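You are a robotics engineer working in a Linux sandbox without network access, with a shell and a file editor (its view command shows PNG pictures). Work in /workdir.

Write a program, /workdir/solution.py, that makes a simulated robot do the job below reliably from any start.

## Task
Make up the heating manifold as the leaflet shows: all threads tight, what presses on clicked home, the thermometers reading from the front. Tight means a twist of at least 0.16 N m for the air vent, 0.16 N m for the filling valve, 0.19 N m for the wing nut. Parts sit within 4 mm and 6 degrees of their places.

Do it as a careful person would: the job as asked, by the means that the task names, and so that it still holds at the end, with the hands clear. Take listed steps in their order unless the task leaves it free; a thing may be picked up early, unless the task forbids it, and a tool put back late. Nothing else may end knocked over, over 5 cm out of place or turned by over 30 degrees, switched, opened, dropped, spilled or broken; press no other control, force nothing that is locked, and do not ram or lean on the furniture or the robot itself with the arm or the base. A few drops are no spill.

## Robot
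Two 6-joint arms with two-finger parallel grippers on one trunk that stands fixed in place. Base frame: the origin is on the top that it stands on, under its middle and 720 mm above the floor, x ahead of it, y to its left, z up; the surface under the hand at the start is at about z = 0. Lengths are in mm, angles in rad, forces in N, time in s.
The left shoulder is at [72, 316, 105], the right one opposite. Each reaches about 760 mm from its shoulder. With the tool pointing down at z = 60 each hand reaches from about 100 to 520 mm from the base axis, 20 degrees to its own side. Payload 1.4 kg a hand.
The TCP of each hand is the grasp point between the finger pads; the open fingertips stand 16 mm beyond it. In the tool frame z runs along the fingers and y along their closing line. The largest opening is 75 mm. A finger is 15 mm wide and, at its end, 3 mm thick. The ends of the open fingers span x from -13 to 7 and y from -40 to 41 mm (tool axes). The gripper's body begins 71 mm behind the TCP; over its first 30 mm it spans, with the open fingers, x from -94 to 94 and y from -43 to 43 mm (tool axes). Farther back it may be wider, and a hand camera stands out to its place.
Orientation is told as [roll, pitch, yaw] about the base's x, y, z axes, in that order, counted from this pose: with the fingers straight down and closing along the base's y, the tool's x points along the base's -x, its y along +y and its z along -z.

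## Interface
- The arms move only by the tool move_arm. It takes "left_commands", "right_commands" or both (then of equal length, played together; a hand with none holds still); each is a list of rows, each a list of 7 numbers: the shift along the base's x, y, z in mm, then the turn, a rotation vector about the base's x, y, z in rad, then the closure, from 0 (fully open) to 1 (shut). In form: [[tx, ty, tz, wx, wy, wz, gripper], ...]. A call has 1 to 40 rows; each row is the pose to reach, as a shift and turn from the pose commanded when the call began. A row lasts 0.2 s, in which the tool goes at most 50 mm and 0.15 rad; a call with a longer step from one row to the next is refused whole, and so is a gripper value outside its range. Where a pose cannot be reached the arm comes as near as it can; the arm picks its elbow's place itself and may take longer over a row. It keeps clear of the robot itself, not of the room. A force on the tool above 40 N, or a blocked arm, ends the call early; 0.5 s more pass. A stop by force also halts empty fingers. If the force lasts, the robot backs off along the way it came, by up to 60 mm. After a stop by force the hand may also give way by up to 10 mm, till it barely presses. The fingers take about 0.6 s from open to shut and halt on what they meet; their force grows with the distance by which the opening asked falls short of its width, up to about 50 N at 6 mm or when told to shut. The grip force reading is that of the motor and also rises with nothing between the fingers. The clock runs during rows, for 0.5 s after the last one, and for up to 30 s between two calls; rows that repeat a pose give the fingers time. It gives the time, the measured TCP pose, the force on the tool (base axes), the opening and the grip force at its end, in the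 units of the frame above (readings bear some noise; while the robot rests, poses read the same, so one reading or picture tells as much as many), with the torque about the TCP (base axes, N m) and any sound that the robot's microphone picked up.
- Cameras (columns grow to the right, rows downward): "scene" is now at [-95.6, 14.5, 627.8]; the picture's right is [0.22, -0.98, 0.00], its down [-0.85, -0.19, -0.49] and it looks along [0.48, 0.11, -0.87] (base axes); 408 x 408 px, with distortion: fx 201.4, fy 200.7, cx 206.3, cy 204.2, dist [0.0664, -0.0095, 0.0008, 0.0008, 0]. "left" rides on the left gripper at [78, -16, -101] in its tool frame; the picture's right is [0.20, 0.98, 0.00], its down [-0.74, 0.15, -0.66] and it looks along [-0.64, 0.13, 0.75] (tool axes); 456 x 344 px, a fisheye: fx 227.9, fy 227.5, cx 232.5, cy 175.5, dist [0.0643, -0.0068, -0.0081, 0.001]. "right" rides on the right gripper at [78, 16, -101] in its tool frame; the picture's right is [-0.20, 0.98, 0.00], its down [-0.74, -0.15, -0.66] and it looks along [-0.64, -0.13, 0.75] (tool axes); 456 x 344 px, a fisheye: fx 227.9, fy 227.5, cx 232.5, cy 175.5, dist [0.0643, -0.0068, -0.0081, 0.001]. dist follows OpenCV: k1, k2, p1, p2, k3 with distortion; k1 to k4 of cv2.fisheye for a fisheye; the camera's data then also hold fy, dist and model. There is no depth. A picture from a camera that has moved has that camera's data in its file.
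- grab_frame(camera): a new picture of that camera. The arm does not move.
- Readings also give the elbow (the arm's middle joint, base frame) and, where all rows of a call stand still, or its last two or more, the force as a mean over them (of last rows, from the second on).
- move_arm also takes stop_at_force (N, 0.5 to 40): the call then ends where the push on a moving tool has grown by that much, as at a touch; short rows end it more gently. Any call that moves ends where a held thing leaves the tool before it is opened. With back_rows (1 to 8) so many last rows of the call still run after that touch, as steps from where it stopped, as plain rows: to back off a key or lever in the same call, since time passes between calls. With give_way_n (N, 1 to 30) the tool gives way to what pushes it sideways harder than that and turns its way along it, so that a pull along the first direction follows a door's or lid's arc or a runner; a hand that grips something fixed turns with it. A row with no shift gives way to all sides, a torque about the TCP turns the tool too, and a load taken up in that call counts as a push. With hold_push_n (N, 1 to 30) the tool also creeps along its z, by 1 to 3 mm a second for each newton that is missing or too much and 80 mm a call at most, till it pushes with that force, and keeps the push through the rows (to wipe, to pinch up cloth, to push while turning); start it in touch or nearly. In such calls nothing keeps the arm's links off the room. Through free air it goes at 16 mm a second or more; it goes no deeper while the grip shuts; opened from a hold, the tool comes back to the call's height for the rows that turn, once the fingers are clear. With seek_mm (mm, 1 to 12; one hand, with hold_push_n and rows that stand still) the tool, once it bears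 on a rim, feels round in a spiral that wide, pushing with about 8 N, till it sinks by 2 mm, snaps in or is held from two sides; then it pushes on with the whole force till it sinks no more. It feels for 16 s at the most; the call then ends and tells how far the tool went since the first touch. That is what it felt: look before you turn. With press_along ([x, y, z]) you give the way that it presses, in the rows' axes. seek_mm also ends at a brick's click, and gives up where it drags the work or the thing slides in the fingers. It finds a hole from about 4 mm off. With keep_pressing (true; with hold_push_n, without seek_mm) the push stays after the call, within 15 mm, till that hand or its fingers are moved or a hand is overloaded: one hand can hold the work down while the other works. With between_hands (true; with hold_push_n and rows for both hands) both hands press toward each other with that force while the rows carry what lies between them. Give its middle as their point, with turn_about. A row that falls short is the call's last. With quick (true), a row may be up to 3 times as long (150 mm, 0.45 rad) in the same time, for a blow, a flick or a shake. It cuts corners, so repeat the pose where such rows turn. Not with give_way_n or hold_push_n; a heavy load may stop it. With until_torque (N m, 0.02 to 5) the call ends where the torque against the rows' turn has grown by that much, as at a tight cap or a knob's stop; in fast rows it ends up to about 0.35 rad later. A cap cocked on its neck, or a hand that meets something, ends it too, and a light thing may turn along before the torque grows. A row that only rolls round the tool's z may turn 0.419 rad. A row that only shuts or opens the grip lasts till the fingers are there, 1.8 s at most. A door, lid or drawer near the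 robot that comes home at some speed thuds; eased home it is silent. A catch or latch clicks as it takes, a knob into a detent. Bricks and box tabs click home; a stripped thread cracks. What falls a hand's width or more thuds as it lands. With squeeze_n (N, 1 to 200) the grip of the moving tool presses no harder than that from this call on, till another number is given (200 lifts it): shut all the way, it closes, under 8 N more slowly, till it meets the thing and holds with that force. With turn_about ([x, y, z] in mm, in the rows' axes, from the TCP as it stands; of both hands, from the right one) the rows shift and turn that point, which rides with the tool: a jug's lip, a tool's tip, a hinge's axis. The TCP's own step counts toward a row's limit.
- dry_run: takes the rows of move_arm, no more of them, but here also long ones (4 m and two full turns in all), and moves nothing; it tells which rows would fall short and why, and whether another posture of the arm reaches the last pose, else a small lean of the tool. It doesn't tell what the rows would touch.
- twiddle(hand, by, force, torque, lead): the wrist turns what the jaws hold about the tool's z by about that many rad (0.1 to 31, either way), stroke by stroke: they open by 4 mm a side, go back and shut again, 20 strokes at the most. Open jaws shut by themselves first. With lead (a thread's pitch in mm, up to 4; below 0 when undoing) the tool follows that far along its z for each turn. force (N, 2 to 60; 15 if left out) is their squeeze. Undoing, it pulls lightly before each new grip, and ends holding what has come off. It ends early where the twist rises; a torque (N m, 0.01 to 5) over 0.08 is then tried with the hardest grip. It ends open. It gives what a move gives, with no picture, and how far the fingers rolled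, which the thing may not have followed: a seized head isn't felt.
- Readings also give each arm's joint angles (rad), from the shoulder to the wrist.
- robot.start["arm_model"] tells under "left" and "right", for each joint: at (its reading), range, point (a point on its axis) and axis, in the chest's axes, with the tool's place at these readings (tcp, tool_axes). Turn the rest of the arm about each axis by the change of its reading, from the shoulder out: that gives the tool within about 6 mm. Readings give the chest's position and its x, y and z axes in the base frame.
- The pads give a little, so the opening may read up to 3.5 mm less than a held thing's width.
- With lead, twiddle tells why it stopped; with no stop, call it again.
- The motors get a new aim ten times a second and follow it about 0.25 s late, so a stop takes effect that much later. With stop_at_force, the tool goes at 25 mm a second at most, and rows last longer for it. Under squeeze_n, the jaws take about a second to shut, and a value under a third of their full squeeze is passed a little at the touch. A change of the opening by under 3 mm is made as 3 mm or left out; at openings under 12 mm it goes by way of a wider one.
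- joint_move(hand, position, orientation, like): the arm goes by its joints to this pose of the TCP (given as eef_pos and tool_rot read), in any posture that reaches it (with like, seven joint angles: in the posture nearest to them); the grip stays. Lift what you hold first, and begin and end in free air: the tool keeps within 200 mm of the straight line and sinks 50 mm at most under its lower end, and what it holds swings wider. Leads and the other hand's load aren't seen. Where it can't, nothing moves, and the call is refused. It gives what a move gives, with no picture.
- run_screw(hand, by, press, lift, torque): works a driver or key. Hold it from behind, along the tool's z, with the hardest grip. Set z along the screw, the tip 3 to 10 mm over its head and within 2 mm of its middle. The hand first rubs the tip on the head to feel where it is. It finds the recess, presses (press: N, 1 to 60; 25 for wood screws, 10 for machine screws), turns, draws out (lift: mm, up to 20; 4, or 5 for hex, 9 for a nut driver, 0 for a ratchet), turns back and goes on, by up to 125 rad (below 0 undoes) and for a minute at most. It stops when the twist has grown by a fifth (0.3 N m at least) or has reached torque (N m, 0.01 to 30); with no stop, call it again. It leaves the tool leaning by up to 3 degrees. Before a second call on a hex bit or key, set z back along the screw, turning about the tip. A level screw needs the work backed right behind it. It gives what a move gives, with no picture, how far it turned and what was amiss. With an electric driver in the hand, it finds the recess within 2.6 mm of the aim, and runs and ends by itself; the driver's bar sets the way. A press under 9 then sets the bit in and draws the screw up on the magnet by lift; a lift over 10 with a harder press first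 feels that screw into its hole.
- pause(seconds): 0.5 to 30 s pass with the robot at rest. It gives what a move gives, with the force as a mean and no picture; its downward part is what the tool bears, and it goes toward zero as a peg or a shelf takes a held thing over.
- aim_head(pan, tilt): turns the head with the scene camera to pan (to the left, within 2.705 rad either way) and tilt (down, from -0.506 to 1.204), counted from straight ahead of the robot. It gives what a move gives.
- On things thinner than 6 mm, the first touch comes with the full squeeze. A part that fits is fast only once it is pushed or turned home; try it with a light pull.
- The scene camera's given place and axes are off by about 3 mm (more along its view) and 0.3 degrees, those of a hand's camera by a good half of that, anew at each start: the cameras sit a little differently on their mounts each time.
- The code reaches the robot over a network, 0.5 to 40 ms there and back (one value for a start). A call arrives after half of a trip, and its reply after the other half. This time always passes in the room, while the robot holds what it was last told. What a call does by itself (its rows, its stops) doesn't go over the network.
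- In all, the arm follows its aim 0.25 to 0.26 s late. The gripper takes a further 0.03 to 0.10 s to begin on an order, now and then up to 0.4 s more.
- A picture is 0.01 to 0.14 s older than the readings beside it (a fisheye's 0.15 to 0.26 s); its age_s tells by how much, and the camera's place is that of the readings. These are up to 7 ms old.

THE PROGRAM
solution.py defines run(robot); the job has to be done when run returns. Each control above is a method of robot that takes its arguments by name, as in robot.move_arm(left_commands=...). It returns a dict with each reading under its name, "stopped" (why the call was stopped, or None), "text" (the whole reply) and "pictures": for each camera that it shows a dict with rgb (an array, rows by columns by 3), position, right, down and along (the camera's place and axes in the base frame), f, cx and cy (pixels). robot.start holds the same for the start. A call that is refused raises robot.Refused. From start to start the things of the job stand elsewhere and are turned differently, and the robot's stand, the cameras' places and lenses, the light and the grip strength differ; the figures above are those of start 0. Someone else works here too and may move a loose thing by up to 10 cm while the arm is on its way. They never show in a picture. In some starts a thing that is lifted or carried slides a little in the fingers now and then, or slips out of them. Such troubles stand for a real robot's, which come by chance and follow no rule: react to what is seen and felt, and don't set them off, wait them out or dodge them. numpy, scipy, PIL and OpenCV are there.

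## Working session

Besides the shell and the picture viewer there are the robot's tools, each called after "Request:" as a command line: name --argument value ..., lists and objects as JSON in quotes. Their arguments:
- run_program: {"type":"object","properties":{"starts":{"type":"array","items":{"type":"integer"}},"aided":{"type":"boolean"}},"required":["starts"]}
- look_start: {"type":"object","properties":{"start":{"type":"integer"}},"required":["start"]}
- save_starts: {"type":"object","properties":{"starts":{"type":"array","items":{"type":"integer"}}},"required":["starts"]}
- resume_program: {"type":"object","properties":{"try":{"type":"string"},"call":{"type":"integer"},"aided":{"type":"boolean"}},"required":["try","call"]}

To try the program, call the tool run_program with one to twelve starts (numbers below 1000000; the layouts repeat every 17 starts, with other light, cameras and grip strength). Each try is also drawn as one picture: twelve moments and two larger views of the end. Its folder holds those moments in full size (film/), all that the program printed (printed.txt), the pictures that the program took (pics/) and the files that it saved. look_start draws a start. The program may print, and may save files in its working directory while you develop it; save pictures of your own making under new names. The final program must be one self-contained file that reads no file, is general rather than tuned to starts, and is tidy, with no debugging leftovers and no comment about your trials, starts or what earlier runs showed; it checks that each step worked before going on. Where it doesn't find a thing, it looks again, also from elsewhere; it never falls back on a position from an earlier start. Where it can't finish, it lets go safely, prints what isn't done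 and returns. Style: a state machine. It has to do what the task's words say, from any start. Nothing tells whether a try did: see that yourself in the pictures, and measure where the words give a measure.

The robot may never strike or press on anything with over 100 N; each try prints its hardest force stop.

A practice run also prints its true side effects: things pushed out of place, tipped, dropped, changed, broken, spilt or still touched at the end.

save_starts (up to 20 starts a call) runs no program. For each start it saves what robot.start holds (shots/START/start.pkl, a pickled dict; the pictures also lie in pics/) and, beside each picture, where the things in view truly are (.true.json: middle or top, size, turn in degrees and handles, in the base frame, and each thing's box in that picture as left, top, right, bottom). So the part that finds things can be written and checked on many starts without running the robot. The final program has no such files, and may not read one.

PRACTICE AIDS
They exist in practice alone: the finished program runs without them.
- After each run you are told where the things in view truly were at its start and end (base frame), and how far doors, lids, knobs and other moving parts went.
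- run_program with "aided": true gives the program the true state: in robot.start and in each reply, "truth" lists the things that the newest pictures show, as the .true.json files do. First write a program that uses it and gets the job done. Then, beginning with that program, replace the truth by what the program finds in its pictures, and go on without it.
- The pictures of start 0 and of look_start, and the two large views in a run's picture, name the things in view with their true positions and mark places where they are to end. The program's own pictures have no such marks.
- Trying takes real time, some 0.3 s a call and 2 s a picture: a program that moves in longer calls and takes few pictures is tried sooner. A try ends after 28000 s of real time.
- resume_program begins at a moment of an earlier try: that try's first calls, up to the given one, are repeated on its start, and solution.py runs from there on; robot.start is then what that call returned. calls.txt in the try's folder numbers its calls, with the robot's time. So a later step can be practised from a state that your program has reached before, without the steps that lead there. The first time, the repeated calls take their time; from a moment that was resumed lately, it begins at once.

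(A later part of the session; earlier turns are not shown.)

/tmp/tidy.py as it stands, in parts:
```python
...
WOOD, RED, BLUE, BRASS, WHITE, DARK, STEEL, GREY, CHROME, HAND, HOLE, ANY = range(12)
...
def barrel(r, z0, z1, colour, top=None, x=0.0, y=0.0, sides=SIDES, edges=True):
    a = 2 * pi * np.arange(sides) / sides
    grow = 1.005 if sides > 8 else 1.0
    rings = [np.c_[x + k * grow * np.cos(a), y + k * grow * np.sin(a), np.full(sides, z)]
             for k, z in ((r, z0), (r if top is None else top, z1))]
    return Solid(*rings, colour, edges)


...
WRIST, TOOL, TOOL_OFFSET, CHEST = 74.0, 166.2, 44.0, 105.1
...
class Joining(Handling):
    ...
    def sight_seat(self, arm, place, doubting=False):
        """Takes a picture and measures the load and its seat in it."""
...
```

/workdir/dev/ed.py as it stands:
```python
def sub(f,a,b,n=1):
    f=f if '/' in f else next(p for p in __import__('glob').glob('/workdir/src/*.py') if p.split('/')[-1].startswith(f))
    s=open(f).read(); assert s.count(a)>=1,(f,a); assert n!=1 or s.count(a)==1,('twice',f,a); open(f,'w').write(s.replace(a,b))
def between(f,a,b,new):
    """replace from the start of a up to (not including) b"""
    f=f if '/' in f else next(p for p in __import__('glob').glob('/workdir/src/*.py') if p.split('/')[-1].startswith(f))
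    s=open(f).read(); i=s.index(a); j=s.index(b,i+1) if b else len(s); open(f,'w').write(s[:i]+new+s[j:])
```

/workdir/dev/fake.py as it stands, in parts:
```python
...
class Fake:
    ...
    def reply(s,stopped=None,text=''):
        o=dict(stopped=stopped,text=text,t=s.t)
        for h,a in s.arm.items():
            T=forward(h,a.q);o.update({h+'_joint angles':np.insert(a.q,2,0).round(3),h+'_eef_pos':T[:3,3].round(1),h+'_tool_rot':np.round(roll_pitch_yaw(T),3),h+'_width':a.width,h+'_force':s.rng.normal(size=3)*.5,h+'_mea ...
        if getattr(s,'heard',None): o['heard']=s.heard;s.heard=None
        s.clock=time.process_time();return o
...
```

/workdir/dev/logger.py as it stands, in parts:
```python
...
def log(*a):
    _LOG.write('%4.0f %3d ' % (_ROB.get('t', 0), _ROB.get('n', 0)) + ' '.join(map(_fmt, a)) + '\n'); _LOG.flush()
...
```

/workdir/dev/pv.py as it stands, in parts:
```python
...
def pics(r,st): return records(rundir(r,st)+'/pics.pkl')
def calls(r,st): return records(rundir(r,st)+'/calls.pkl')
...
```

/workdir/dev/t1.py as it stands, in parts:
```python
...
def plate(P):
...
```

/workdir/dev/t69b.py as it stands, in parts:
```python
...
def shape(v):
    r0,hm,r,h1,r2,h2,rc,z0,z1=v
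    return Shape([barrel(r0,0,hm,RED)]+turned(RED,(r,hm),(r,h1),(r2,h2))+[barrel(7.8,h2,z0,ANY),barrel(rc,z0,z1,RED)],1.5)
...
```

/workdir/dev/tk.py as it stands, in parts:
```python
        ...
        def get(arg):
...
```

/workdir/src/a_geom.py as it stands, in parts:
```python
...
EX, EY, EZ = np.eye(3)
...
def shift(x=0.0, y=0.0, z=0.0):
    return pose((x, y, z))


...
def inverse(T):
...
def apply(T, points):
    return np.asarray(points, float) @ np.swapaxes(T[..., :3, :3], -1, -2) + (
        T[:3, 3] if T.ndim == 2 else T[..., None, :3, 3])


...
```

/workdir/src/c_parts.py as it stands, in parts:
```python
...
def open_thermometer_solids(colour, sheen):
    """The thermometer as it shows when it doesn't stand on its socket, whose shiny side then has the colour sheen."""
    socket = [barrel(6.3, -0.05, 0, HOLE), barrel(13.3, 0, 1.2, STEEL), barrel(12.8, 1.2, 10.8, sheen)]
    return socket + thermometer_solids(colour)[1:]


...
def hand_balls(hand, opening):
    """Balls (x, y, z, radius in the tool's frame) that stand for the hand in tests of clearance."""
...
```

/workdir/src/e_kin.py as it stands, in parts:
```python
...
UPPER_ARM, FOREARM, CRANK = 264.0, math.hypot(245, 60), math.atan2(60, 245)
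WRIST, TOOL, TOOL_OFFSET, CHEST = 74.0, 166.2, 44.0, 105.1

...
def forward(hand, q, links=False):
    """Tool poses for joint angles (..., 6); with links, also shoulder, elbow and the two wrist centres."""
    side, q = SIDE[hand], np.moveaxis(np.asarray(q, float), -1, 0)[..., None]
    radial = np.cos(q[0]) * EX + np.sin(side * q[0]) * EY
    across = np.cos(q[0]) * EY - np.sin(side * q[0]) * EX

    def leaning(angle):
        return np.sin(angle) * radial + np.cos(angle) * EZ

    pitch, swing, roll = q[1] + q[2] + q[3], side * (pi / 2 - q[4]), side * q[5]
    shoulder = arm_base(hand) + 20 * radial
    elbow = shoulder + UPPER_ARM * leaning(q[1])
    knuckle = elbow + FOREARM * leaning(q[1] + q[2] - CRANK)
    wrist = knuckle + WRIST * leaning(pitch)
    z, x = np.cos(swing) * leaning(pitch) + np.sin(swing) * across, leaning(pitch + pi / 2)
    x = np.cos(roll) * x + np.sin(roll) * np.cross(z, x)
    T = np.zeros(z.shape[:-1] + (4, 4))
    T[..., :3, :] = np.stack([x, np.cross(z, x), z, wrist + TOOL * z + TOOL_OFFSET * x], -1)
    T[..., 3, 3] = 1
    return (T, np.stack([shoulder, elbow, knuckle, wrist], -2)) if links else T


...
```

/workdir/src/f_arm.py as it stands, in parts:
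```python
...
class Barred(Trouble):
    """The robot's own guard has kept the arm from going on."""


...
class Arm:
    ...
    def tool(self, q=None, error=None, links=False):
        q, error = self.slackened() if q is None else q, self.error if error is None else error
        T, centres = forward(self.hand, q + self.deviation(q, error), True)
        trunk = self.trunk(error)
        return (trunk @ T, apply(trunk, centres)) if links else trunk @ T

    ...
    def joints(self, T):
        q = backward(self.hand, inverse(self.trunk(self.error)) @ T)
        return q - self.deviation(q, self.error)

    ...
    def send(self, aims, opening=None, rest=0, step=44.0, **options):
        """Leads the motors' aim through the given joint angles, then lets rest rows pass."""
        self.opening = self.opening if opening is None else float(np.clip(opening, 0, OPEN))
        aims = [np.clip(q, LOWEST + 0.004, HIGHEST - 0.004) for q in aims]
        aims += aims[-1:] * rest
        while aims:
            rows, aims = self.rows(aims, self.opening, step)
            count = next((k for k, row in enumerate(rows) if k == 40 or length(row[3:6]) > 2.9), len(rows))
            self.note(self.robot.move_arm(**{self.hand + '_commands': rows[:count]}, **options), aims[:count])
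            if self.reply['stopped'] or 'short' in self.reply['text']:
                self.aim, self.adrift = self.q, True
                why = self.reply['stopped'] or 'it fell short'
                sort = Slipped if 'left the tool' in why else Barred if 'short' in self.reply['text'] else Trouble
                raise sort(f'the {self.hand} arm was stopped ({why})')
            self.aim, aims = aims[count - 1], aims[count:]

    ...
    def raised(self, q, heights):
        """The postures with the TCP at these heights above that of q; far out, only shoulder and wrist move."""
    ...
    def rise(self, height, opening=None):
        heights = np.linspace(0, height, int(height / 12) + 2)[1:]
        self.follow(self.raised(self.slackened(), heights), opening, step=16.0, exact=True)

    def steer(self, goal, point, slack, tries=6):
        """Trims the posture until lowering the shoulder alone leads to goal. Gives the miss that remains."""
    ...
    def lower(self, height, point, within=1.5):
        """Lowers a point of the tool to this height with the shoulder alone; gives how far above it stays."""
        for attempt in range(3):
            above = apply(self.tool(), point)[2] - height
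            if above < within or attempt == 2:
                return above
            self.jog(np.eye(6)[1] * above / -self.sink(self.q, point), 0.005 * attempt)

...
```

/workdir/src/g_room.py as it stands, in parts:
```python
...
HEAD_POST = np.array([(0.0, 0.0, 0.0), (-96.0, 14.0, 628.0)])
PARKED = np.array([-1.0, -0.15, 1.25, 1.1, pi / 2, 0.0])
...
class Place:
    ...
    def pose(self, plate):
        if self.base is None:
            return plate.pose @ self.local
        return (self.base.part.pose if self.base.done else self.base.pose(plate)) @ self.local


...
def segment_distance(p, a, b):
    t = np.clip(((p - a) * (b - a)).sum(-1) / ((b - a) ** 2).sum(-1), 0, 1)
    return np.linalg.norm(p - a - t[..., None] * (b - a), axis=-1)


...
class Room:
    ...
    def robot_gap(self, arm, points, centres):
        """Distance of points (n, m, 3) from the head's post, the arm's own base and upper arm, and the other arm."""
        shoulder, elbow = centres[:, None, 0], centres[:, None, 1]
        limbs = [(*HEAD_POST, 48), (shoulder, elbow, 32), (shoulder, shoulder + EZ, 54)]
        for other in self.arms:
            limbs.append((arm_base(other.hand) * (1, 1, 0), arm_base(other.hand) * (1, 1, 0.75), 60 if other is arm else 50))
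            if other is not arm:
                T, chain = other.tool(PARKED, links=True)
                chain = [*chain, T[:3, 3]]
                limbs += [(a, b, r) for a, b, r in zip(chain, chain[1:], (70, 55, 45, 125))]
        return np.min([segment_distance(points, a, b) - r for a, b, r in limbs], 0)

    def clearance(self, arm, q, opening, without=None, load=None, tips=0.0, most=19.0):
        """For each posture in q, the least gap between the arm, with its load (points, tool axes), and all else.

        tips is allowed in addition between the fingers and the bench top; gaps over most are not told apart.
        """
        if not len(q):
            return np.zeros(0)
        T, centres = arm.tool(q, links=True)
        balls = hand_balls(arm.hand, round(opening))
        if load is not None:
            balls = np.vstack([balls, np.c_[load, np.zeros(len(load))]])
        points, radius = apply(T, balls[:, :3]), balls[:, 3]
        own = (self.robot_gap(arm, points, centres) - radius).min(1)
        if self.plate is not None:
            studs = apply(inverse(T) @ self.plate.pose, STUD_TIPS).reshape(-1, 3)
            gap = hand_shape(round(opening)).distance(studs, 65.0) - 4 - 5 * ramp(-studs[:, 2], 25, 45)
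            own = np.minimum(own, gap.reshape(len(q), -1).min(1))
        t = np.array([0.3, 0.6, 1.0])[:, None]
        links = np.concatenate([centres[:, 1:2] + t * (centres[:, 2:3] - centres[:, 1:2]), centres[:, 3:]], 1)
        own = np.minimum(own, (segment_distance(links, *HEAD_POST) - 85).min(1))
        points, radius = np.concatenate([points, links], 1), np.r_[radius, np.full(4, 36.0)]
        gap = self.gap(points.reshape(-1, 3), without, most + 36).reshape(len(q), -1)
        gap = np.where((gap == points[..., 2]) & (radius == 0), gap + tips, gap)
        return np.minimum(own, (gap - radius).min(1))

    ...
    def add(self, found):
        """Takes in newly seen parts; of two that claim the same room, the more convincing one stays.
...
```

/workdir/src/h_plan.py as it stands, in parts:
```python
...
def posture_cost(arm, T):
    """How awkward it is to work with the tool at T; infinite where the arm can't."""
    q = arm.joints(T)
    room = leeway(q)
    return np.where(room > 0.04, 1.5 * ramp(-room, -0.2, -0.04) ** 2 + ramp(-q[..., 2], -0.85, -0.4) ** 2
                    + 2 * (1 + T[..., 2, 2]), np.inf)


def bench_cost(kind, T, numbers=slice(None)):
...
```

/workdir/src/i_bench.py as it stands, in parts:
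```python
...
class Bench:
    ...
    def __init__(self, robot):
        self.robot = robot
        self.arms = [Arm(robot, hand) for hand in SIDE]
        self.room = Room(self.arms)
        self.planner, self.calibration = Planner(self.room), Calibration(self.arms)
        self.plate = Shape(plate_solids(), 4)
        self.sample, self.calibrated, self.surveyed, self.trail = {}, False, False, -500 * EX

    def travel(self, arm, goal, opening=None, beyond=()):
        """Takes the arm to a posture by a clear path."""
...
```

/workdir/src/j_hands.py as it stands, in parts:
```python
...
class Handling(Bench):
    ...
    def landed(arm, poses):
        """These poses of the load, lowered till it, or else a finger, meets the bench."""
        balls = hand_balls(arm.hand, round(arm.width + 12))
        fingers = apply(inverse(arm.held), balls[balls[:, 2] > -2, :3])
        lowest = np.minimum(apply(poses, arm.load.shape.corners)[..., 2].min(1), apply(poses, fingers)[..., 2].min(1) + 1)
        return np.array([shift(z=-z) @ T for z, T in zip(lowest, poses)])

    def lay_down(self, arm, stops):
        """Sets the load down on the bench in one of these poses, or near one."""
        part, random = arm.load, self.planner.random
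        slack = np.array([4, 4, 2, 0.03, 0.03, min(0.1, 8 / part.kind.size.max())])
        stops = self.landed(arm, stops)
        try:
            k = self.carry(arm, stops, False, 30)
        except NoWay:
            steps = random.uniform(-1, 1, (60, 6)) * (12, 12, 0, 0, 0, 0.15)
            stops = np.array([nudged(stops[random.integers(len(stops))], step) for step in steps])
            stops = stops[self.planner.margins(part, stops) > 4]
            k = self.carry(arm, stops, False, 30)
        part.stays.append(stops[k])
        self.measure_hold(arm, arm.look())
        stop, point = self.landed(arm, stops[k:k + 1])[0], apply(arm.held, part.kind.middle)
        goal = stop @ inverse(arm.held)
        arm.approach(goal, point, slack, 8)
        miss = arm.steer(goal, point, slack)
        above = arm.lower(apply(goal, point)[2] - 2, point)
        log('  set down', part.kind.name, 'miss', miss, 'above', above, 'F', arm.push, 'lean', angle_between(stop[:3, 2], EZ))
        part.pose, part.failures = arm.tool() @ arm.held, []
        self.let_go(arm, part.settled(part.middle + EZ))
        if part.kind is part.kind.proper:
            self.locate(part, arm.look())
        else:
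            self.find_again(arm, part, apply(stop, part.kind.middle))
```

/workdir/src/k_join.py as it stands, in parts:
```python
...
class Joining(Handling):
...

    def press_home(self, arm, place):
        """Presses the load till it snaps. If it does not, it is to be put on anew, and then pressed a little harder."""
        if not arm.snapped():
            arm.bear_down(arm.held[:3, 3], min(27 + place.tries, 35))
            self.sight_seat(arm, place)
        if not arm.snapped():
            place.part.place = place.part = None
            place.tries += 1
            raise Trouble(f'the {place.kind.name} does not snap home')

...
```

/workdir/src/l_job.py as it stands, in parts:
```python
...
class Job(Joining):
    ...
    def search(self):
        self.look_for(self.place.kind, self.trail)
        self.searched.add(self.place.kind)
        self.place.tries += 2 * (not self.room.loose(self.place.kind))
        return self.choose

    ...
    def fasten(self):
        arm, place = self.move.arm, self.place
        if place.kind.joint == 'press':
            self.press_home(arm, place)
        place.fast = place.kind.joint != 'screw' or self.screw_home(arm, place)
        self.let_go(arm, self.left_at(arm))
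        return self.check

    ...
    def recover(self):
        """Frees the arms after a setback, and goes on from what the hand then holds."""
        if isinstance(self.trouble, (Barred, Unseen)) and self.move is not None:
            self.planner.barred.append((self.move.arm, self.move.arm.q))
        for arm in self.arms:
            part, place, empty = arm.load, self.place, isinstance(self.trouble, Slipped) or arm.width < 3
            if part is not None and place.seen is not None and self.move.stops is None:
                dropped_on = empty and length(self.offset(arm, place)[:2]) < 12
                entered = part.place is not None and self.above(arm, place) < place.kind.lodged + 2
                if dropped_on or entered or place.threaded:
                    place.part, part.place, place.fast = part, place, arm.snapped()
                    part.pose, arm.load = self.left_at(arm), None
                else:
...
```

```bash
cd /workdir && cp -r src bak/src_r021 && PYTHONPATH=dev python3 - <<'E'
from ed import *
sub('e_','''with links, also shoulder, elbow and the two wrist centres."""''','''with links, also shoulder, elbow, the wrist's two centres and its motor."""''')
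sub('e_','''    x = np.cos(roll) * x + np.sin(roll) * np.cross(z, x)
''','''    motor, x = wrist - WRIST_MOTOR * x, np.cos(roll) * x + np.sin(roll) * np.cross(z, x)
''')
sub('e_','np.stack([shoulder, elbow, knuckle, wrist], -2)','np.stack([shoulder, elbow, knuckle, wrist, motor], -2)')
sub('e_','WRIST, TOOL, TOOL_OFFSET, CHEST = 74.0, 166.2, 44.0, 105.1','WRIST, WRIST_MOTOR, TOOL, TOOL_OFFSET, CHEST = 74.0, 80.0, 166.2, 44.0, 105.1')
sub('g_','chain = [*chain, T[:3, 3]]','chain = [*chain[:4], T[:3, 3]]')
sub('g_','(segment_distance(links, *HEAD_POST) - 85).min(1))','(segment_distance(links, *HEAD_POST) - (85, 85, 85, 85, 95)).min(1))')
sub('g_','np.r_[radius, np.full(4, 36.0)]','np.r_[radius, 36, 36, 36, 36, 32]')
sub('c_','barrel(13.3, 0, 1.2, STEEL), barrel(12.8, 1.2, 10.8, sheen)','barrel(12.4, 0, 1.2, STEEL), barrel(12.2, 1.2, 10.8, sheen)')
sub('f_','''                sort = Slipped if 'left the tool' in why else Barred if 'short' in self.reply['text'] else Trouble
''','''                barred = any(word in self.reply['text'] for word in ('short', 'body', 'forearm'))
                sort = Slipped if 'left the tool' in why else Barred if barred else Trouble
''')
sub('f_','''"""The robot's own guard has kept the arm from going on."""''','''"""The robot's own guard, or something in the way of the arm itself, has kept it from going on."""''')
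sub('i_','''        q = arm.joints(T)
        try:
            self.travel(arm, arm.raised(q, [height])[0], opening, [q])
        except Trouble:
            self.planner.barred.append((arm, q))
''','''        _, q = self.sought = arm, arm.joints(T)
        try:
            self.travel(arm, arm.raised(q, [height])[0], opening, [q])
        except Trouble:
            self.planner.barred.append(self.sought)
''')
sub('i_','''        self.sample, self.calibrated, self.surveyed, self.trail = {}, False, False, -500 * EX
''','''        self.sample, self.calibrated, self.surveyed = {}, False, False
        self.trail, self.sought = -500 * EX, (None, PARKED)
''')
sub('l_','''            self.planner.barred.append((self.move.arm, self.move.arm.q))
''','''            self.planner.barred += [self.sought, (self.move.arm, self.move.arm.q)]
''')
between('j_','''        """These poses of the load, lowered till''','''    def lay_down''','''        """These poses of the load, lowered till it meets the bench, or till the hand all but does."""
        balls = hand_balls(arm.hand, round(arm.width + 12))
        heights = apply(poses @ inverse(arm.held), balls[:, :3])[..., 2] - balls[:, 3]
        lowest = np.minimum(apply(poses, arm.load.shape.corners)[..., 2].min(1), heights[:, balls[:, 2] > -2].min(1) + 1)
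        lowest -= np.clip(lowest + 4 - heights[:, balls[:, 3] > 0].min(1), 0, 5)
        return np.array([shift(z=-z) @ T for z, T in zip(lowest, poses)])

''')
E
grep -n "links=True\|, True)" src/*.py | cut -c1-170; grep -n "def apply" -A6 src/a_geom.py; grep -h "^ *[0-9]* *[0-9]* *! move_arm" runs/020*/log.txt | sed -E 's/^ *[0-9]+ +[0-9]+ +//; s/[0-9]+(\.[0-9]+)?/N/g' | cut -c1-170 | sort | uniq -c | sort -rn | head -20
```

```text
src/c_parts.py:160:                rows.append((inverse(self.rests[-1]) @ shift(z=lift) @ self.rests[-1] @ G, width, len(rows), True))
src/f_arm.py:92:        T, centres = forward(self.hand, q + self.deviation(q, error), True)
src/f_arm.py:239:            T, centres = forward(self.hand, postures, True)
src/f_arm.py:276:        T, centres = forward(self.hand, q, True)
src/g_room.py:248:                T, chain = other.tool(PARKED, links=True)
src/g_room.py:260:        T, centres = arm.tool(q, links=True)
src/h_plan.py:111:            for level, upright in itertools.product((110, 150, 200, 260), (False, True)):
src/h_plan.py:146:        (T, centres), balls = arm.tool(q[None], links=True), hand_balls(arm.hand, round(opening))
src/h_plan.py:298:            visits[a, place, family], k, opening = self.best_tool(arms[a], tools, cost, part, width, [22, 14], True)
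src/i_bench.py:247:                                 (self.cells(True), True)):
src/k_join.py:214:                cost, _, opening = self.planner.best_tool(arm, [tool], [0], part, width, [22, 14], True)
75:def apply(T, points):
76-    return np.asarray(points, float) @ np.swapaxes(T[..., :3, :3], -1, -2) + (
77-        T[:3, 3] if T.ndim == 2 else T[..., None, :3, 3])
78-
79-
80-def nudged(T, step):
81-    """T shifted by step[:3] and turned about its own origin by step[3:], both in the outer axes."""
    126 ! move_arm heard: snap
     21 ! move_arm left hand out of reach, approached as far as the arm can: row N (row N: the arm would meet the robot's body; short by N mm and N rad)
     12 ! move_arm stopped in row N (right hand): the held thing left the tool; the commanded pose is now the measured one
      3 ! move_arm right hand out of reach, approached as far as the arm can: row N (row N: the arm would meet the robot's body; short by N mm and N rad)
      2 ! move_arm stopped in row N (left hand): the held thing left the tool; the commanded pose is now the measured one
      1 ! move_arm stopped in row N (left hand): the force on the tool passed its limit at N N (the readings are from after the stop); the commanded pose is now the measured one
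      1 ! move_arm heard: thud / stopped in row N (right hand): the held thing left the tool; the commanded pose is now the measured one
```

```bash
cd /workdir/dev && python3 - <<'E'
from pv import *
s=set()
for r,st in ((21,53),(21,57),(20,56)):
    for c in calls(r,st):
        for l in c[3]['text'].split('\n'):
            if l.startswith('stops so far') or (c[3].get('stopped') and 'stopped' in l): s.add(l[:250])
print('\n'.join(sorted(s)))
E
cat nuts.py; python3 nuts.py 20 2>&1 | cut -c1-260 | head -40
```

```text
stopped in row 10 (left hand): the force on the tool passed its limit at 44 N (the readings are from after the stop) (hand on the robot's body); the commanded pose is now the measured one
stopped in row 10 (left hand): the force on the tool passed its limit at 46 N (the readings are from after the stop) (hand on the robot's body); the commanded pose is now the measured one
stopped in row 10 (right hand): the arm was blocked (forearm on something outside); the commanded pose is now the measured one
stopped in row 3 (left hand): the force on the tool passed its limit at 40 N (the readings are from after the stop); the commanded pose is now the measured one
stopped in row 4 (right hand): the held thing left the tool; the commanded pose is now the measured one
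stopped in row 7 (left hand): the held thing left the tool; the commanded pose is now the measured one
stopped in row 7 (right hand): the held thing left the tool; the commanded pose is now the measured one
stops so far: 1
stops so far: 1, the hardest at 40 N
stops so far: 1, the hardest at 44 N
stops so far: 2, the hardest at 46 N
"""nuts.py RUN [kind] : compact story of the handling of one kind"""
import re,sys,glob
kind=sys.argv[2] if len(sys.argv)>2 else 'wing nut'
for f in sorted(glob.glob('/workdir/runs/%03d_start*/log.txt'%int(sys.argv[1]))):
    out=[];on=False;land=0
    for l in open(f):
        n=l.split()[1] if len(l.split())>1 else ''
        m=re.search(r' (PLAN|CLEAR) (.*?) \[ *(\S+) +(\S+) +(\S+)\]',l)
        if m: on=kind in m.group(2);z=m.group(5);arm=re.search(r'(left|right) cost',l)
        if not on: continue
        if ' lowered ' in l: land+=1;continue
        t=None
        if 'NO PLAN' in l: t='NP'
        elif m and 'CLEAR' in l: t='C'
        elif '  grip ' in l: g=re.search(r'width (\S+) of (\S+) loose (\S)',l);t='%s%s%s:%.0f/%s'%(arm.group(1)[0] if arm else '',n,'L'*(g.group(3)=='T'),float(g.group(1)),g.group(2))
        elif 'set down' in l and 'lean' in l: t='v%.1f'%float(l.split()[-1])
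        elif 'TROUBLE' in l: t=next((v for k,v in {'left the tool':'SLIP','slipped':'SLIP','not where':'gone','otherwise':'oth','get down':'blk','not close':'X','no room to turn':'NRT','no room to set':'NRS','clear way':'NW','onto its':'NO','rim':'RIM','made out':'UNS'}.items() if k in l),'T?')
        elif 'DONE' in l: t='DONE|'
        elif 'STATE fasten' in l: t='on'
        if t: out+=['%dx'%land]*(land>0)+[t];land=0
    print(f.split('start')[1][:-8],' '.join(out)[:int(sys.argv[3]) if len(sys.argv)>3 else 420])
52 r448:42/44 v1.6 r471:41/44 v0.4 r493:42/44 1x on DONE| r831:42/44 v1.6 r856:41/44 v0.4 oth r886:42/44 4x on l958:18/18 on DONE|
53 r630:42/44 v0.5 oth r654:42/44 1x on DONE| r963:42/44 v0.5 l991:42/44 1x on DONE|
54 C oth C 288:41/44 SLIP r505:42/44 2x on DONE| NW NW NW NW r852:42/44 v0.5 oth l880:42/44 1x on DONE|
56 C 301:42/44 v0.5 l530:43/44 3x on T? l776:18/18 on DONE| oth r907:42/44 v0.4 l930:43/44 1x on DONE|
57 blk r422:42/44 v0.5 r444:42/44 1x on DONE| r760:42/44 v1.6 blk r794:41/44 v0.5 oth r821:42/44 3x on oth l914:42/44 on DONE|
60 r656:42/44 v0.5 r677:42/44 1x on DONE| l989:35/44 X oth oth oth l1014:38/44 X oth l1032:38/44 v1.6 l1057:39/44 v0.4 oth oth l1086:38/44 X l1098:37/44 X gone NP gone NP r1192:43/44 T? v1.6 r1227:41/44 SLIP l1254:42/44 1x on DONE|
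61 r459:42/44 v0.4 oth r488:42/44 3x on DONE| r818L:35/46 v1.6 r841:41/44 v0.4 r863:42/44 2x on oth l1095:42/44 on r1139:0/44 X l1158:42/44 on SLIP oth oth r1225:0/44 X r1239:18/18 on X r1272:18/18 on oth r1322:42/44 on oth oth r1370:18/18 on X r1402:18/18 on 
62 r631:42/44 v1.6 r654:41/44 v0.4 r675:42/44 2x on DONE| r977L:42/44 v1.6 r1001:41/44 v0.4 r1024:42/44 1x on X oth r1293:18/18 on DONE|
63 C 205:42/44 v1.6 r457:42/44 SLIP r474:42/44 1x on DONE| r767:42/44 v0.4 r788:42/44 3x on DONE|
64 oth r380:42/44 v0.4 r399:42/44 6x on DONE| r759:42/44 v2.0 r783:42/44 v1.6 r808:0/44 X oth r825:42/44 1x on l893:18/18 on DONE|
65 r468:42/44 v0.4 r492:42/44 4x on DONE| r848:42/44 v1.6 r869:41/44 SLIP NP gone NP l910:42/44 1x on DONE|
66 oth r400:42/44 v0.5 r424:43/44 1x on DONE| r664:43/44 v2.0 blk r699:43/44 v1.6 blk r736:42/44 v0.5 r759:42/44 10x on DONE|
```

```bash
cd /workdir/dev && grep -n "DONE\|TROUBLE" ../runs/020_start66/log.txt | cut -c1-120 | head -12; awk '/DONE right clamp|DONE left clamp/{n++} n>=2{print} /DONE right wing nut/{exit}' ../runs/020_start66/log.txt | grep -E "stroke|turned|seated|DONE|regrip|lowered" | cut -c1-230 | tail -40
```

```text
14: 302 147 TROUBLE the red thermometer lies otherwise than thought
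96: 469 254 DONE control unit
122: 517 284 DONE red bar
147: 559 312 DONE blue bar
186: 626 358 DONE right clamp
212: 671 386 DONE left clamp
218: 685 390 TROUBLE the wing nut lies otherwise than thought
310:1068 654 DONE right wing nut
331:1127 688 TROUBLE the hand does not get down to the wing nut
352:1195 725 TROUBLE the hand does not get down to the wing nut
543:1856 1158 DONE left wing nut
585:1907 1190 DONE flow meter 1
 671 386 DONE left clamp
 762 436   lowered [-0.6 -0.3 6.1|-0.019 -0.026 -0.019] F 5.07
 785 457    stroke 4 of 4 lag/M 11/9 3/2 3/4 15/4 11/5 17/0 14/1 12/7 15/2 11/1 12/2 15/6 11/7 7/9 10/5 13/8 11/5 7/5 18/2 12/-1 w 42.4 
 786 459    turned 4 above 8 tight False
 803 467    regrip tilt 0.13 [0.7 -1.6 -0.1|0.004 0.019 -0.008] w 42.4
 813 472    stroke 3.1 of 3.1 lag/M 12/3 11/10 10/4 6/9 -1/2 w 42.4 
 814 474    turned 7.1 above 6.63 tight False
 830 482    regrip tilt 0.13 [0.0 -2.0 1.4|0.002 0.011 -0.005] w 42.4
 840 487    stroke 3.1 of 3.1 lag/M 10/7 13/6 9/3 13/9 6/3 w 42.4 
 841 489    turned 10.2 above 5.77 tight False
 858 497    regrip tilt 0.13 [-0.1 -2.1 -0.3|-0.002 0.021 -0.006] w 42.4
 876 513    stroke 3.1 of 3.1 lag/M 13/6 15/3 12/2 11/2 12/5 11/4 11/7 10/2 8/6 12/3 9/6 9/2 10/6 8/3 4/3 4/7 w 42.4 
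 877 515    turned 13.3 above 4.67 tight False
 895 524    regrip tilt 0.13 [-0.2 -1.4 0.7|-0.002 0.019 -0.004] w 42.4
 913 540    stroke 3.2 of 3.2 lag/M 14/3 10/6 12/4 14/4 8/4 13/4 11/4 7/5 10/4 13/4 6/6 7/3 10/2 3/5 6/5 0/5 w 42.4 
 914 542    turned 16.5 above 3.75 tight False
 931 550    regrip tilt 0.13 [-0.3 -2.4 1.1|-0.004 0.016 -0.008] w 42.4
 950 566    stroke 3.1 of 3.1 lag/M 6/6 13/1 12/3 8/4 10/0 13/2 8/5 10/4 12/5 9/2 12/2 13/3 9/5 8/4 5/3 4/1 w 42.6 
 951 568    turned 19.6 above 3.09 tight False
 969 577    regrip tilt 0.13 [-0.2 -1.3 0.5|0.005 0.019 -0.007] w 42.4
 987 593    stroke 3.1 of 3.1 lag/M 9/4 10/6 10/5 9/6 13/8 9/8 10/5 10/9 6/6 8/5 10/6 8/5 9/6 7/0 5/1 -3/3 w 42.4 
 988 595    turned 22.7 above 2.65 tight False
1005 604    regrip tilt 0.13 [-0.2 -1.6 -2.5|0.003 0.032 -0.008] w 42.4
1023 620    stroke 3.1 of 3.1 lag/M 13/6 14/8 12/7 15/10 12/7 13/10 14/4 14/4 10/8 10/10 9/4 11/5 7/4 1/4 0/2 0/6 w 42.4 
1024 622    turned 25.8 above 2.62 tight False
1044 632    regrip tilt 0.13 [-0.2 -2.3 0.3|-0.004 0.019 -0.005] w 42.3
1062 649    stroke 2.92 of 3.1 lag/M 13/7 10/6 13/6 14/4 16/11 19/12 18/8 19/14 23/14 30/19 30/25 39/32 40/30 50/46 49/42 55/42 58/50 w 42.3 
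1064 651    turned 28.7 above 1.96 tight True
1068 654    seated wing nut sup 0.656 n 73.2 off [0.1 -2.3 0.7|0.038 -0.007 2.597]
1068 654 DONE right wing nut
```

```bash
cd /workdir/dev && cat sh.py; sed -n 150,186p ../runs/020_start66/log.txt | grep -E "lowered|seated|SEEN|scrub" | cut -c1-170; grep -n "seated" ../runs/020_start66/log.txt | head -8 | cut -c1-150; python3 - <<'E'
from pv import *
print([p['n'] for p in pics(20,66) if 340<p['n']<440 or 630<p['n']<660])
E
```

```text
"""python3 dev/sh.py RUN ST n1 n2 ... : logged hand pictures with the model drawn in (suffix r = raw)"""
from pv import *
r,st=sys.argv[1],int(sys.argv[2]);P={p['n']:p for p in pics(r,st)};ims=[];lab=[]
S=float(os.environ.get('S',1))
for a in sys.argv[3:]:
    p=P[int(a.rstrip('r'))]
    im=up(picture(p).rgb.astype(np.uint8),S)[::-1,::-1] if a.endswith('r') else shown(p,s=S)
    ims.append(im);lab.append(a)
sheet(ims,int(os.environ.get('C',3)),labels=lab)
 581 328    SEEN [2.2 -2.5 43.2|0.017 -0.131 0.008] h 45.1 view -0.142
 583 330    SEEN [0.8 -2.4 30.7|0.015 -0.084 0.000] h 31.5 view -0.156
 598 338   lowered [-0.3 -1.3 21.8|0.014 -0.056 -0.003] F 5.36
 598 339    SEEN [0.7 -0.3 24.0|0.013 -0.097 0.001] h 24.5 view -0.188
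 600 340      scrub 0 at [0.414 -0.94 0.089] short 0.016 drag 1.2 F 6.1
 602 341      scrub 1 at [-4.5 1.56 0.09] short -2 drag 1.2 F 3.5
 603 342      scrub 2 at [-1.77 -1.05 -0.203] short 3.25 drag 0.861 F 5.7
 605 343      scrub 3 at [-1.54 1.97 0.15] short 1.89 drag 1.41 F 7.4
 606 344      scrub 4 at [-2.44 -4.63 -0.432] short -2.34 drag 1.73 F 4.8
 608 345      scrub 5 at [-1.63 -2.08 -0.397] short 5.18 drag 1.34 F 5.9
 610 346      scrub 6 at [-10.3 -0.224 -0.401] short -6.45 drag 2.22 F 4.4
 611 347      scrub 7 at [-7 -2.86 -0.597] short 10.1 drag 1.12 F 6.1
 613 348      scrub 8 at [-3.99 2.73 -0.22] short 2.58 drag 2.84 F 7.6
 614 349      scrub 9 at [3.05 -5.58 -6.31] short -3.09 drag 3.28 F 1
 623 354   lowered [1.4 -2.0 2.9|-0.009 -0.046 -0.004] F 4.24
 623 355    SEEN [1.3 -3.1 2.5|-0.008 -0.029 -0.015] h 3.91 view -0.208
 626 358    seated clamp sup 0.715 n 75.7 off [0.4 -2.8 3.2|0.006 -0.028 -0.017]
95: 469 254    seated control unit sup 0.962 n 190 off [-0.3 0.5 0.4|0.007 0.008 0.001]
121: 517 284    seated red bar sup 0.811 n 208 off [-0.6 0.2 0.0|-0.001 0.019 0.002]
146: 559 312    seated blue bar sup 0.857 n 218 off [0.1 -0.3 0.5|0.002 -0.001 -0.001]
185: 626 358    seated clamp sup 0.715 n 75.7 off [0.4 -2.8 3.2|0.006 -0.028 -0.017]
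211: 671 386    seated clamp sup 0.405 n 47.1 off [-2.3 2.4 24.0|-0.016 0.038 0.006]
309:1068 654    seated wing nut sup 0.656 n 73.2 off [0.1 -2.3 0.7|0.038 -0.007 2.597]
542:1856 1158    seated wing nut sup 0.915 n 103 off [-0.7 -1.6 1.9|-0.008 -0.006 -0.237]
584:1907 1190    seated flow meter sup 0.782 n 39.4 off [0.4 0.5 0.7|0.041 -0.004 -0.002]
[355, 358, 362, 364, 369, 373, 375, 383, 386, 390, 394, 396, 402, 406, 413, 418, 420, 426, 430, 432, 437, 651, 654, 658]
```

```bash
cd /workdir/dev && S=1.6 C=2 python3 sh.py 20 66 358r 358 654r 654; sed -n 186,213p ../runs/020_start66/log.txt | grep -E "lowered|seated|SEEN|scrub" | cut -c1-170
```

```text
 648 373    SEEN [-1.8 1.4 41.3|0.054 -0.062 0.012] h 39.9 view -0.128
 651 375    SEEN [0.0 1.8 32.6|0.047 -0.053 0.008] h 32.4 view -0.153
 664 382   lowered [-1.8 -1.7 0.8|-0.009 0.002 0.005] F 3.15
 664 383    SEEN [-1.0 -2.3 0.4|-0.012 -0.000 -0.000] h -0.049 view -0.182
 671 386    seated clamp sup 0.405 n 47.1 off [-2.3 2.4 24.0|-0.016 0.038 0.006]
```

View /workdir/v/a.png

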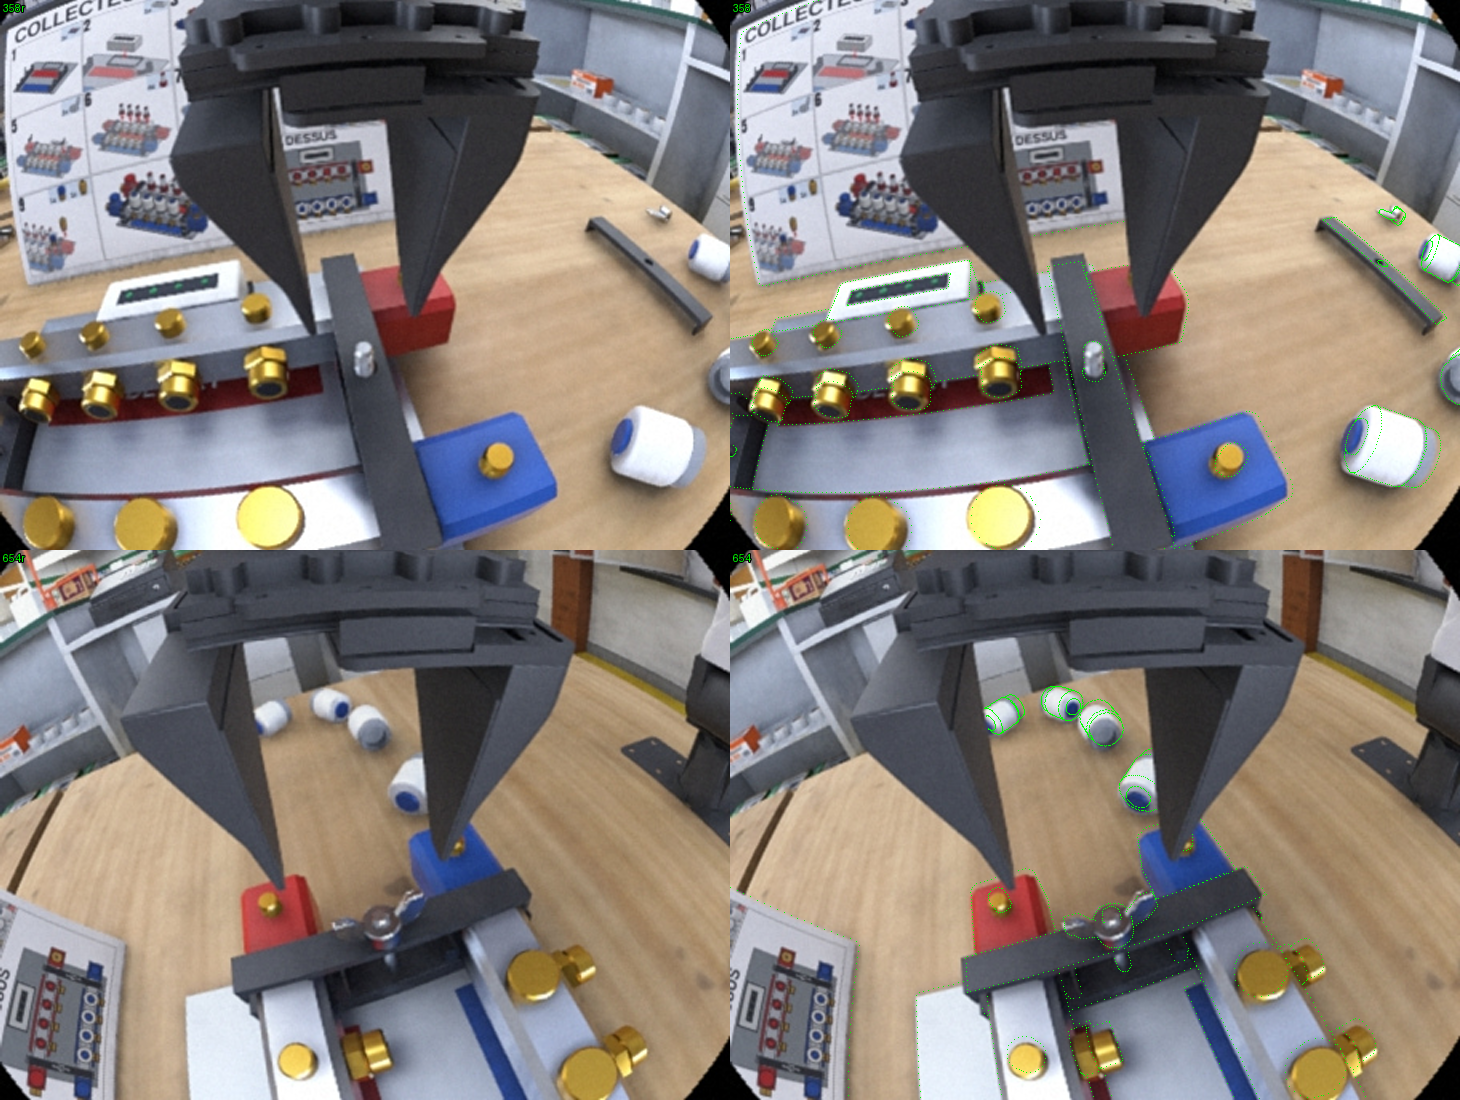

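```bash
cd /workdir/dev && cat > t129.py <<'E'
import re,glob
for f in sorted(glob.glob('/workdir/runs/018_start*/log.txt')+glob.glob('/workdir/runs/019_start*/log.txt')+glob.glob('/workdir/runs/020_start*/log.txt')):
    seen=seated=turned=None;D={};bars=[]
    for l in open(f):
        if ' SEEN ' in l: seen=re.search(r'\[(.*?)\]',l).group(1)
        if ' seated ' in l: m=re.search(r'sup (\S+).*\[(.*?)\]',l);seated=m.group(1)[:4]+' '+m.group(2)
        if ' turned ' in l: m=re.search(r'turned (\S+) above (\S+)',l);turned=m.groups() if m else None
        m=re.search(r'DONE (left|right) (clamp|wing nut)',l)
        if m: D.setdefault(m.group(1),[]).append((seen,seated) if m.group(2)=='clamp' else turned)
        if re.search('DONE (red|blue) bar',l): bars.append(seated.split()[2])
    for k,v in D.items():
        if len(v)==2: print(f.split('/')[-2][1:].replace('start',''),k[0],'%-38s %-42s'%v[0],*v[1],'bars',*bars)
E
python3 t129.py | sed 's/0\.0/.0/g; s/0\.\([0-9][0-9][0-9]\)/.\1/g' | sort -k17,17n | awk '{$1=$1};1' | cut -c1-130
```

```text
18_23 l -0.2 -2.9 1.3|-.016 -.018 -.011 0.56 -1.2 -2.1 1.1|.004 .018 -.013 1.32 1.39 bars -4.4 -0.5
18_23 r -1.2 -1.4 1.7|.010 .031 -.002 0.59 -0.3 -1.6 1.5|.006 .035 .006 3.02 -.116 bars -4.4 -0.5
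20_65 l -2.6 -1.1 4.6|-.016 -.004 .016 0.72 0.5 0.1 .0|.006 .016 .005 38.1 -1.19 bars -2.1 -0.8
20_65 r -0.7 -.0 0.5|-.010 .020 -.002 0.42 -0.2 -0.6 -0.5|.008 .010 .022 38.2 -2.28 bars -2.1 -0.8
18_13 r -0.8 -0.2 1.2|.013 -.006 .003 0.67 -1.4 -0.4 3.0|.010 .052 .011 38.1 -3.8 bars -1.8 -0.5
20_52 l 0.1 -2.6 0.8|-.017 -.001 -.003 0.79 -1.4 -1.8 2.0|.004 .024 -.003 38 .262 bars -1.7 -0.8
20_52 r -0.4 -1.3 0.3|.004 .015 .002 0.79 -0.4 -1.4 -0.2|.003 .019 .001 38.1 -.312 bars -1.7 -0.8
18_28 l -0.5 -0.3 0.7|-.009 .006 .003 0.44 -1.1 1.4 2.8|-.012 .044 -.017 37.8 .611 bars -1.2 -0.3
18_28 r -0.2 0.3 1.6|-.001 -.002 -.001 0.73 -1.4 0.3 2.4|.005 .036 -.004 38.4 -2.89 bars -1.2 -0.3
19_43 r -0.8 -0.5 0.8|.013 .025 -.007 0.71 -0.9 -0.7 2.6|.006 .050 -.004 38.2 -1.07 bars -0.8 -0.8
20_56 l -1.7 2.8 3.0|.021 .042 -.010 0.57 -0.7 2.8 1.6|-.001 .030 -.010 38.2 -1.46 bars -0.8 -1.1
20_56 r -0.5 0.4 0.2|-.007 .003 .008 0.45 0.2 -0.9 0.2|.002 .014 .026 39.1 -1.98 bars -0.8 -1.1
20_62 l -2.0 -0.3 4.2|-.044 .050 -.001 0.69 -1.7 .0 2.1|-.005 .020 .003 38.2 -.213 bars -0.8 -0.8
20_62 r -1.8 -0.3 3.5|-.003 .047 .005 0.71 -0.7 -0.4 0.9|-.011 .019 .002 38.1 -1.88 bars -0.8 -0.8
19_35 r -0.7 -1.3 1.2|.004 .035 -.008 0.75 -0.4 -1.2 -0.1|.005 .019 -.003 38.2 0.2 bars -0.6 -0.7
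19_41 l -1.1 1.9 5.6|.005 -.020 -.006 0.69 -0.8 1.4 1.4|-.005 .026 -.007 38.3 -.486 bars -0.6 -1.6
19_41 r -2.0 0.5 1.3|-.002 .008 -.006 0.39 -0.8 -0.6 0.3|.003 .007 .028 38.2 -2.12 bars -0.6 -1.6
20_53 l -3.2 -0.5 2.6|-.037 .026 -.002 0.82 -1.7 -0.1 1.7|-.006 .026 .003 38.3 -.895 bars -0.6 1.8
20_53 r -1.6 -1.0 1.5|.003 .014 -.019 0.92 -0.2 -0.1 2.7|.004 -.015 -.006 38.1 -1.98 bars -0.6 1.8
20_64 l -0.1 -2.0 1.0|-.006 -.011 -.006 0.53 0.5 -1.5 2.1|.005 .004 -.004 38.1 -3.18 bars -0.5 -1.4
20_64 r -1.2 -1.1 3.3|.016 .016 .004 0.53 0.1 -0.7 -.0|-.002 .021 -.004 38.2 -1.33 bars -0.5 -1.4
19_36 l -0.7 -2.5 1.0|-.013 .006 -.004 0.57 -0.9 -1.9 1.7|.004 .027 -.004 38.1 .459 bars -0.4 0.7
19_36 r -0.1 -1.4 0.1|.001 -.012 -.013 0.74 -0.3 -1.3 -0.1|.009 .010 -.020 3.02 .974 bars -0.4 0.7
19_39 l -0.7 0.8 2.1|.007 .017 -.001 0.69 -1.3 0.3 1.8|.001 .031 .004 39.1 .107 bars -0.4 0.2
19_44 r -0.5 -0.1 -1.3|.013 .020 .001 0.44 -1.3 -.0 -1.9|.001 .058 .002 14.5 -3.88 bars -0.3
20_61 l -0.9 -1.3 0.5|-.006 .005 -.011 0.66 -1.2 -1.0 0.4|.009 .012 -.010 33.8 2.88 bars -0.3 -1.2
20_61 r -1.2 -1.0 0.2|.001 .005 -.002 0.52 -0.5 -0.9 0.2|.001 .020 -.002 38 -1.57 bars -0.3 -1.2
19_38 l -1.2 -.0 1.9|-.003 .012 -.001 0.72 -1.0 0.1 1.5|-.003 .024 .003 38.1 -1.48 bars -0.2 -1.9
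19_38 r -0.5 -0.1 1.7|.009 -.003 .000 0.68 -0.9 -.0 1.9|-.007 .024 -.002 38.2 -.766 bars -0.2 -1.9
20_63 l -1.0 -0.1 3.1|-.007 -.017 .005 0.83 -2.0 -0.1 1.8|-.001 .014 .007 38.2 .054 bars .0 -0.5
20_63 r -1.6 -0.7 2.3|-.002 .025 -.018 0.76 -0.7 -0.1 1.5|-.010 .026 -.004 38.1 -.577 bars .0 -0.5
19_34 l -1.3 0.1 0.9|.008 .005 .002 0.56 -0.2 0.5 -0.2|-.007 .015 -.007 38.2 -.155 bars 0.1 -0.7
19_34 r -0.9 -1.2 1.6|-.029 .021 -.008 0.60 -0.5 -0.9 0.1|.005 .012 -.003 38.2 .689 bars 0.1 -0.7
18_15 r -1.6 -3.2 2.5|-.000 .052 .007 0.49 -1.2 -3.6 1.1|.007 .032 .009 38 -3.99 bars 0.2 -0.1
20_66 l -1.0 -2.3 0.4|-.012 -.000 -.000 0.40 -2.3 2.4 24.0|-.016 .038 .006 37.9 -1.3 bars 0.2 -0.3
20_66 r 1.3 -3.1 2.5|-.008 -.029 -.015 0.71 0.4 -2.8 3.2|.006 -.028 -.017 28.7 1.96 bars 0.2 -0.3
20_60 l -.0 -1.3 1.6|-.025 -.011 .003 0.80 -0.3 -1.2 -.0|.002 .006 .007 38.3 -1.25 bars 0.3 -1.2
20_60 r -0.5 -0.1 0.4|-.010 .020 -.001 0.71 -0.5 .0 0.1|.002 .012 .002 38.1 -.651 bars 0.3 -1.2
19_37 r -1.0 -0.2 .0|-.012 .013 -.001 0.50 -0.4 -0.5 -0.5|.016 .016 .022 38 -.886 bars 0.4 -0.5
20_57 l 0.1 -3.4 1.4|-.030 -.023 .000 0.54 -1.0 -2.4 2.1|.006 .027 -.003 38.1 -1.37 bars 0.4 -1.0
20_57 r 1.0 -2.6 -0.4|.001 .003 -.003 0.62 -0.2 -2.2 0.6|.005 .008 -.004 38.2 -1.11 bars 0.4 -1.0
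19_46 r -1.0 -0.3 1.2|.003 .022 -.012 0.66 -0.6 .0 0.3|.007 .014 -.000 38.2 -.509 bars 0.5 -.0
19_42 l -1.0 -1.1 1.2|.011 .023 -.004 0.43 -2.0 .0 2.7|-.010 .031 -.028 5.82 .561 bars 1.3 -.019
19_42 r 0.7 -2.1 5.0|-.020 -.001 -.018 0.68 1.0 -2.4 2.0|-.001 -.039 -.006 38.1 -.607 bars 1.3 -.019
20_54 l 0.3 -0.3 2.0|-.014 -.025 .011 0.74 -0.5 0.7 2.9|-.009 -.020 .011 38.2 -1.56 bars 1.4 1.5
20_54 r -1.2 -.0 1.0|-.012 .016 .001 0.79 -0.4 .0 .0|-.000 .015 -.002 38.2 -.894 bars 1.4 1.5
```

```bash
cd /workdir && PYTHONPATH=dev python3 - <<'E'
from ed import *
sub('k_','''    def press_home(self''','''    def straighten(self, arm, place):
        """Lifts a bar or a clamp a little and lays it down again, if it lies so far along that it may ride on a lip."""
        ends, outward = np.outer((-0.5, 0.5), place.kind.size * EX), np.sign(place.local[1, 3])
        for _ in range(3):
            aside = (apply(arm.tool() @ arm.held, ends) - apply(place.seen, ends)) @ self.room.plate.pose[:3, 1]
            log('   aside', aside)
            if (aside * outward if outward else np.abs(aside)).max() < 2:
                break
            arm.rise(8)
            self.sight_seat(arm, place)
            arm.steer(place.seen @ inverse(arm.held), arm.held[:3, 3], np.array([2, 0.5, 2, 0.025, 0.04, 0.008]))
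            arm.lower(place.seen[2, 3] - 2, arm.held[:3, 3])
            self.sight_seat(arm, place)

    def press_home(self''')
sub('l_','''            self.press_home(arm, place)
''','''            self.press_home(arm, place)
        elif place.kind.joint == 'lay':
            self.straighten(arm, place)
''')
E
cd dev; n=$(grep -n "passed its limit" ../runs/020_start56/log.txt | head -1 | cut -d: -f1); sed -n "$((n-9)),$((n+8))p" ../runs/020_start56/log.txt | cut -c1-200; python3 - <<'E'
from pv import *
C=calls(20,56);k=next(i for i,c in enumerate(C) if c[3].get('stopped') and 'limit' in c[3]['stopped'])
for c in C[k-3:k+2]:
    o=c[3];print(c[0],c[1],len(c[2].get('left_commands',[])),o['left_eef_pos'],o['left_tool_rot'],o['left_force'],o['left_width'],np.delete(o['left_joint angles'],2))
print(np.round(C[k][2]['left_commands'][:6],2))
E
```

```text
1161 736    manifold sup 0.717 n 356 off [2.0 -2.2 -0.8|-0.004 -0.001 0.008]
1161 736    SEEN [-1.6 1.8 3.0|0.014 0.018 2.805] h 2.33 view -2.03
1161 736    turned 22.6 above 2.33 tight False
1174 743    regrip tilt 0.13 [-2.6 0.9 0.9|0.023 0.012 -0.009] w 17.5
1186 754    stroke 2 of 2 lag/M 17/10 17/6 10/5 14/4 16/2 20/8 21/5 15/2 15/4 12/3 3/6 w 17.5 
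1187 756    hold wing nut sup 0.762 first 0.762 n 70.3 moved [1.7 -0.0 0.6|0.008 0.026 0.052] w 17.5
1187 756    manifold sup 0.665 n 355 off [0.8 -2.8 -1.6|-0.000 0.002 0.008]
1187 756    SEEN [-0.9 0.7 1.4|0.017 -0.022 0.754] h 1.59 view -2.42
1187 756    turned 24.6 above 1.59 tight False
1200 762     ! move_arm stopped in row 3 (left hand): the force on the tool passed its limit at 40 N (the readings are from after the stop); the commanded pose is now the measured one
1200 762 TROUBLE the left arm was stopped (stopped in row 3 (left hand): the force on the tool passed its limit at 40 N (the readings are from after the stop); the commanded pose is now the measured o
1200 762 STATE recover
1204 765 STATE check
1204 766    manifold sup 0.665 n 660 off [0.1 -3.3 -0.3|0.002 -0.004 0.004]
1204 766    seated wing nut sup 0.618 n 60.4 off [-0.4 2.6 2.7|-0.023 -0.039 1.216]
1204 766 STATE choose
1204 766 PLAN right wing nut [395 35 77.9] merit 0.999 left cost -4.61 final True tilt 0.162
1204 766 STATE pick
759 move_arm 5 [399.8, 28.2, 87.0] [0.037, -0.141, 0.45] [1.4, -2.4, -0.1] 67.7 [0.641 0.735 0.956 1.419 1.714 1.091]
760 joint_move 0 [399.8, 28.3, 87.0] [0.037, -0.141, 0.452] [2.0, -2.6, 0.5] 67.7 [0.641 0.735 0.956 1.419 1.714 1.091]
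761 move_arm 5 [399.4, 27.1, 79.6] [0.051, -0.132, 0.445] [-2.1, 1.5, -0.9] 67.7 [0.642 0.752 0.953 1.419 1.712 1.091]
762 move_arm 4 [401.0, 30.8, 82.0] [0.056, -0.148, 0.44] [-0.9, 0.6, 0.0] 25.7 [0.641 0.745 0.955 1.421 1.728 1.082]
763 joint_move 0 [401.3, 31.2, 82.1] [0.057, -0.15, 0.441] [-0.6, 1.5, -1.0] 25.7 [0.639 0.745 0.955 1.421 1.73  1.082]
[[ 0.31 -1.74  8.92 -0.02 -0.02 -0.    1.  ]
 [ 0.31 -1.74  8.92 -0.02 -0.02 -0.    1.  ]
 [ 0.31 -1.74  8.92 -0.02 -0.02 -0.    1.  ]
 [ 0.31 -1.74  8.92 -0.02 -0.02 -0.    1.  ]]
```

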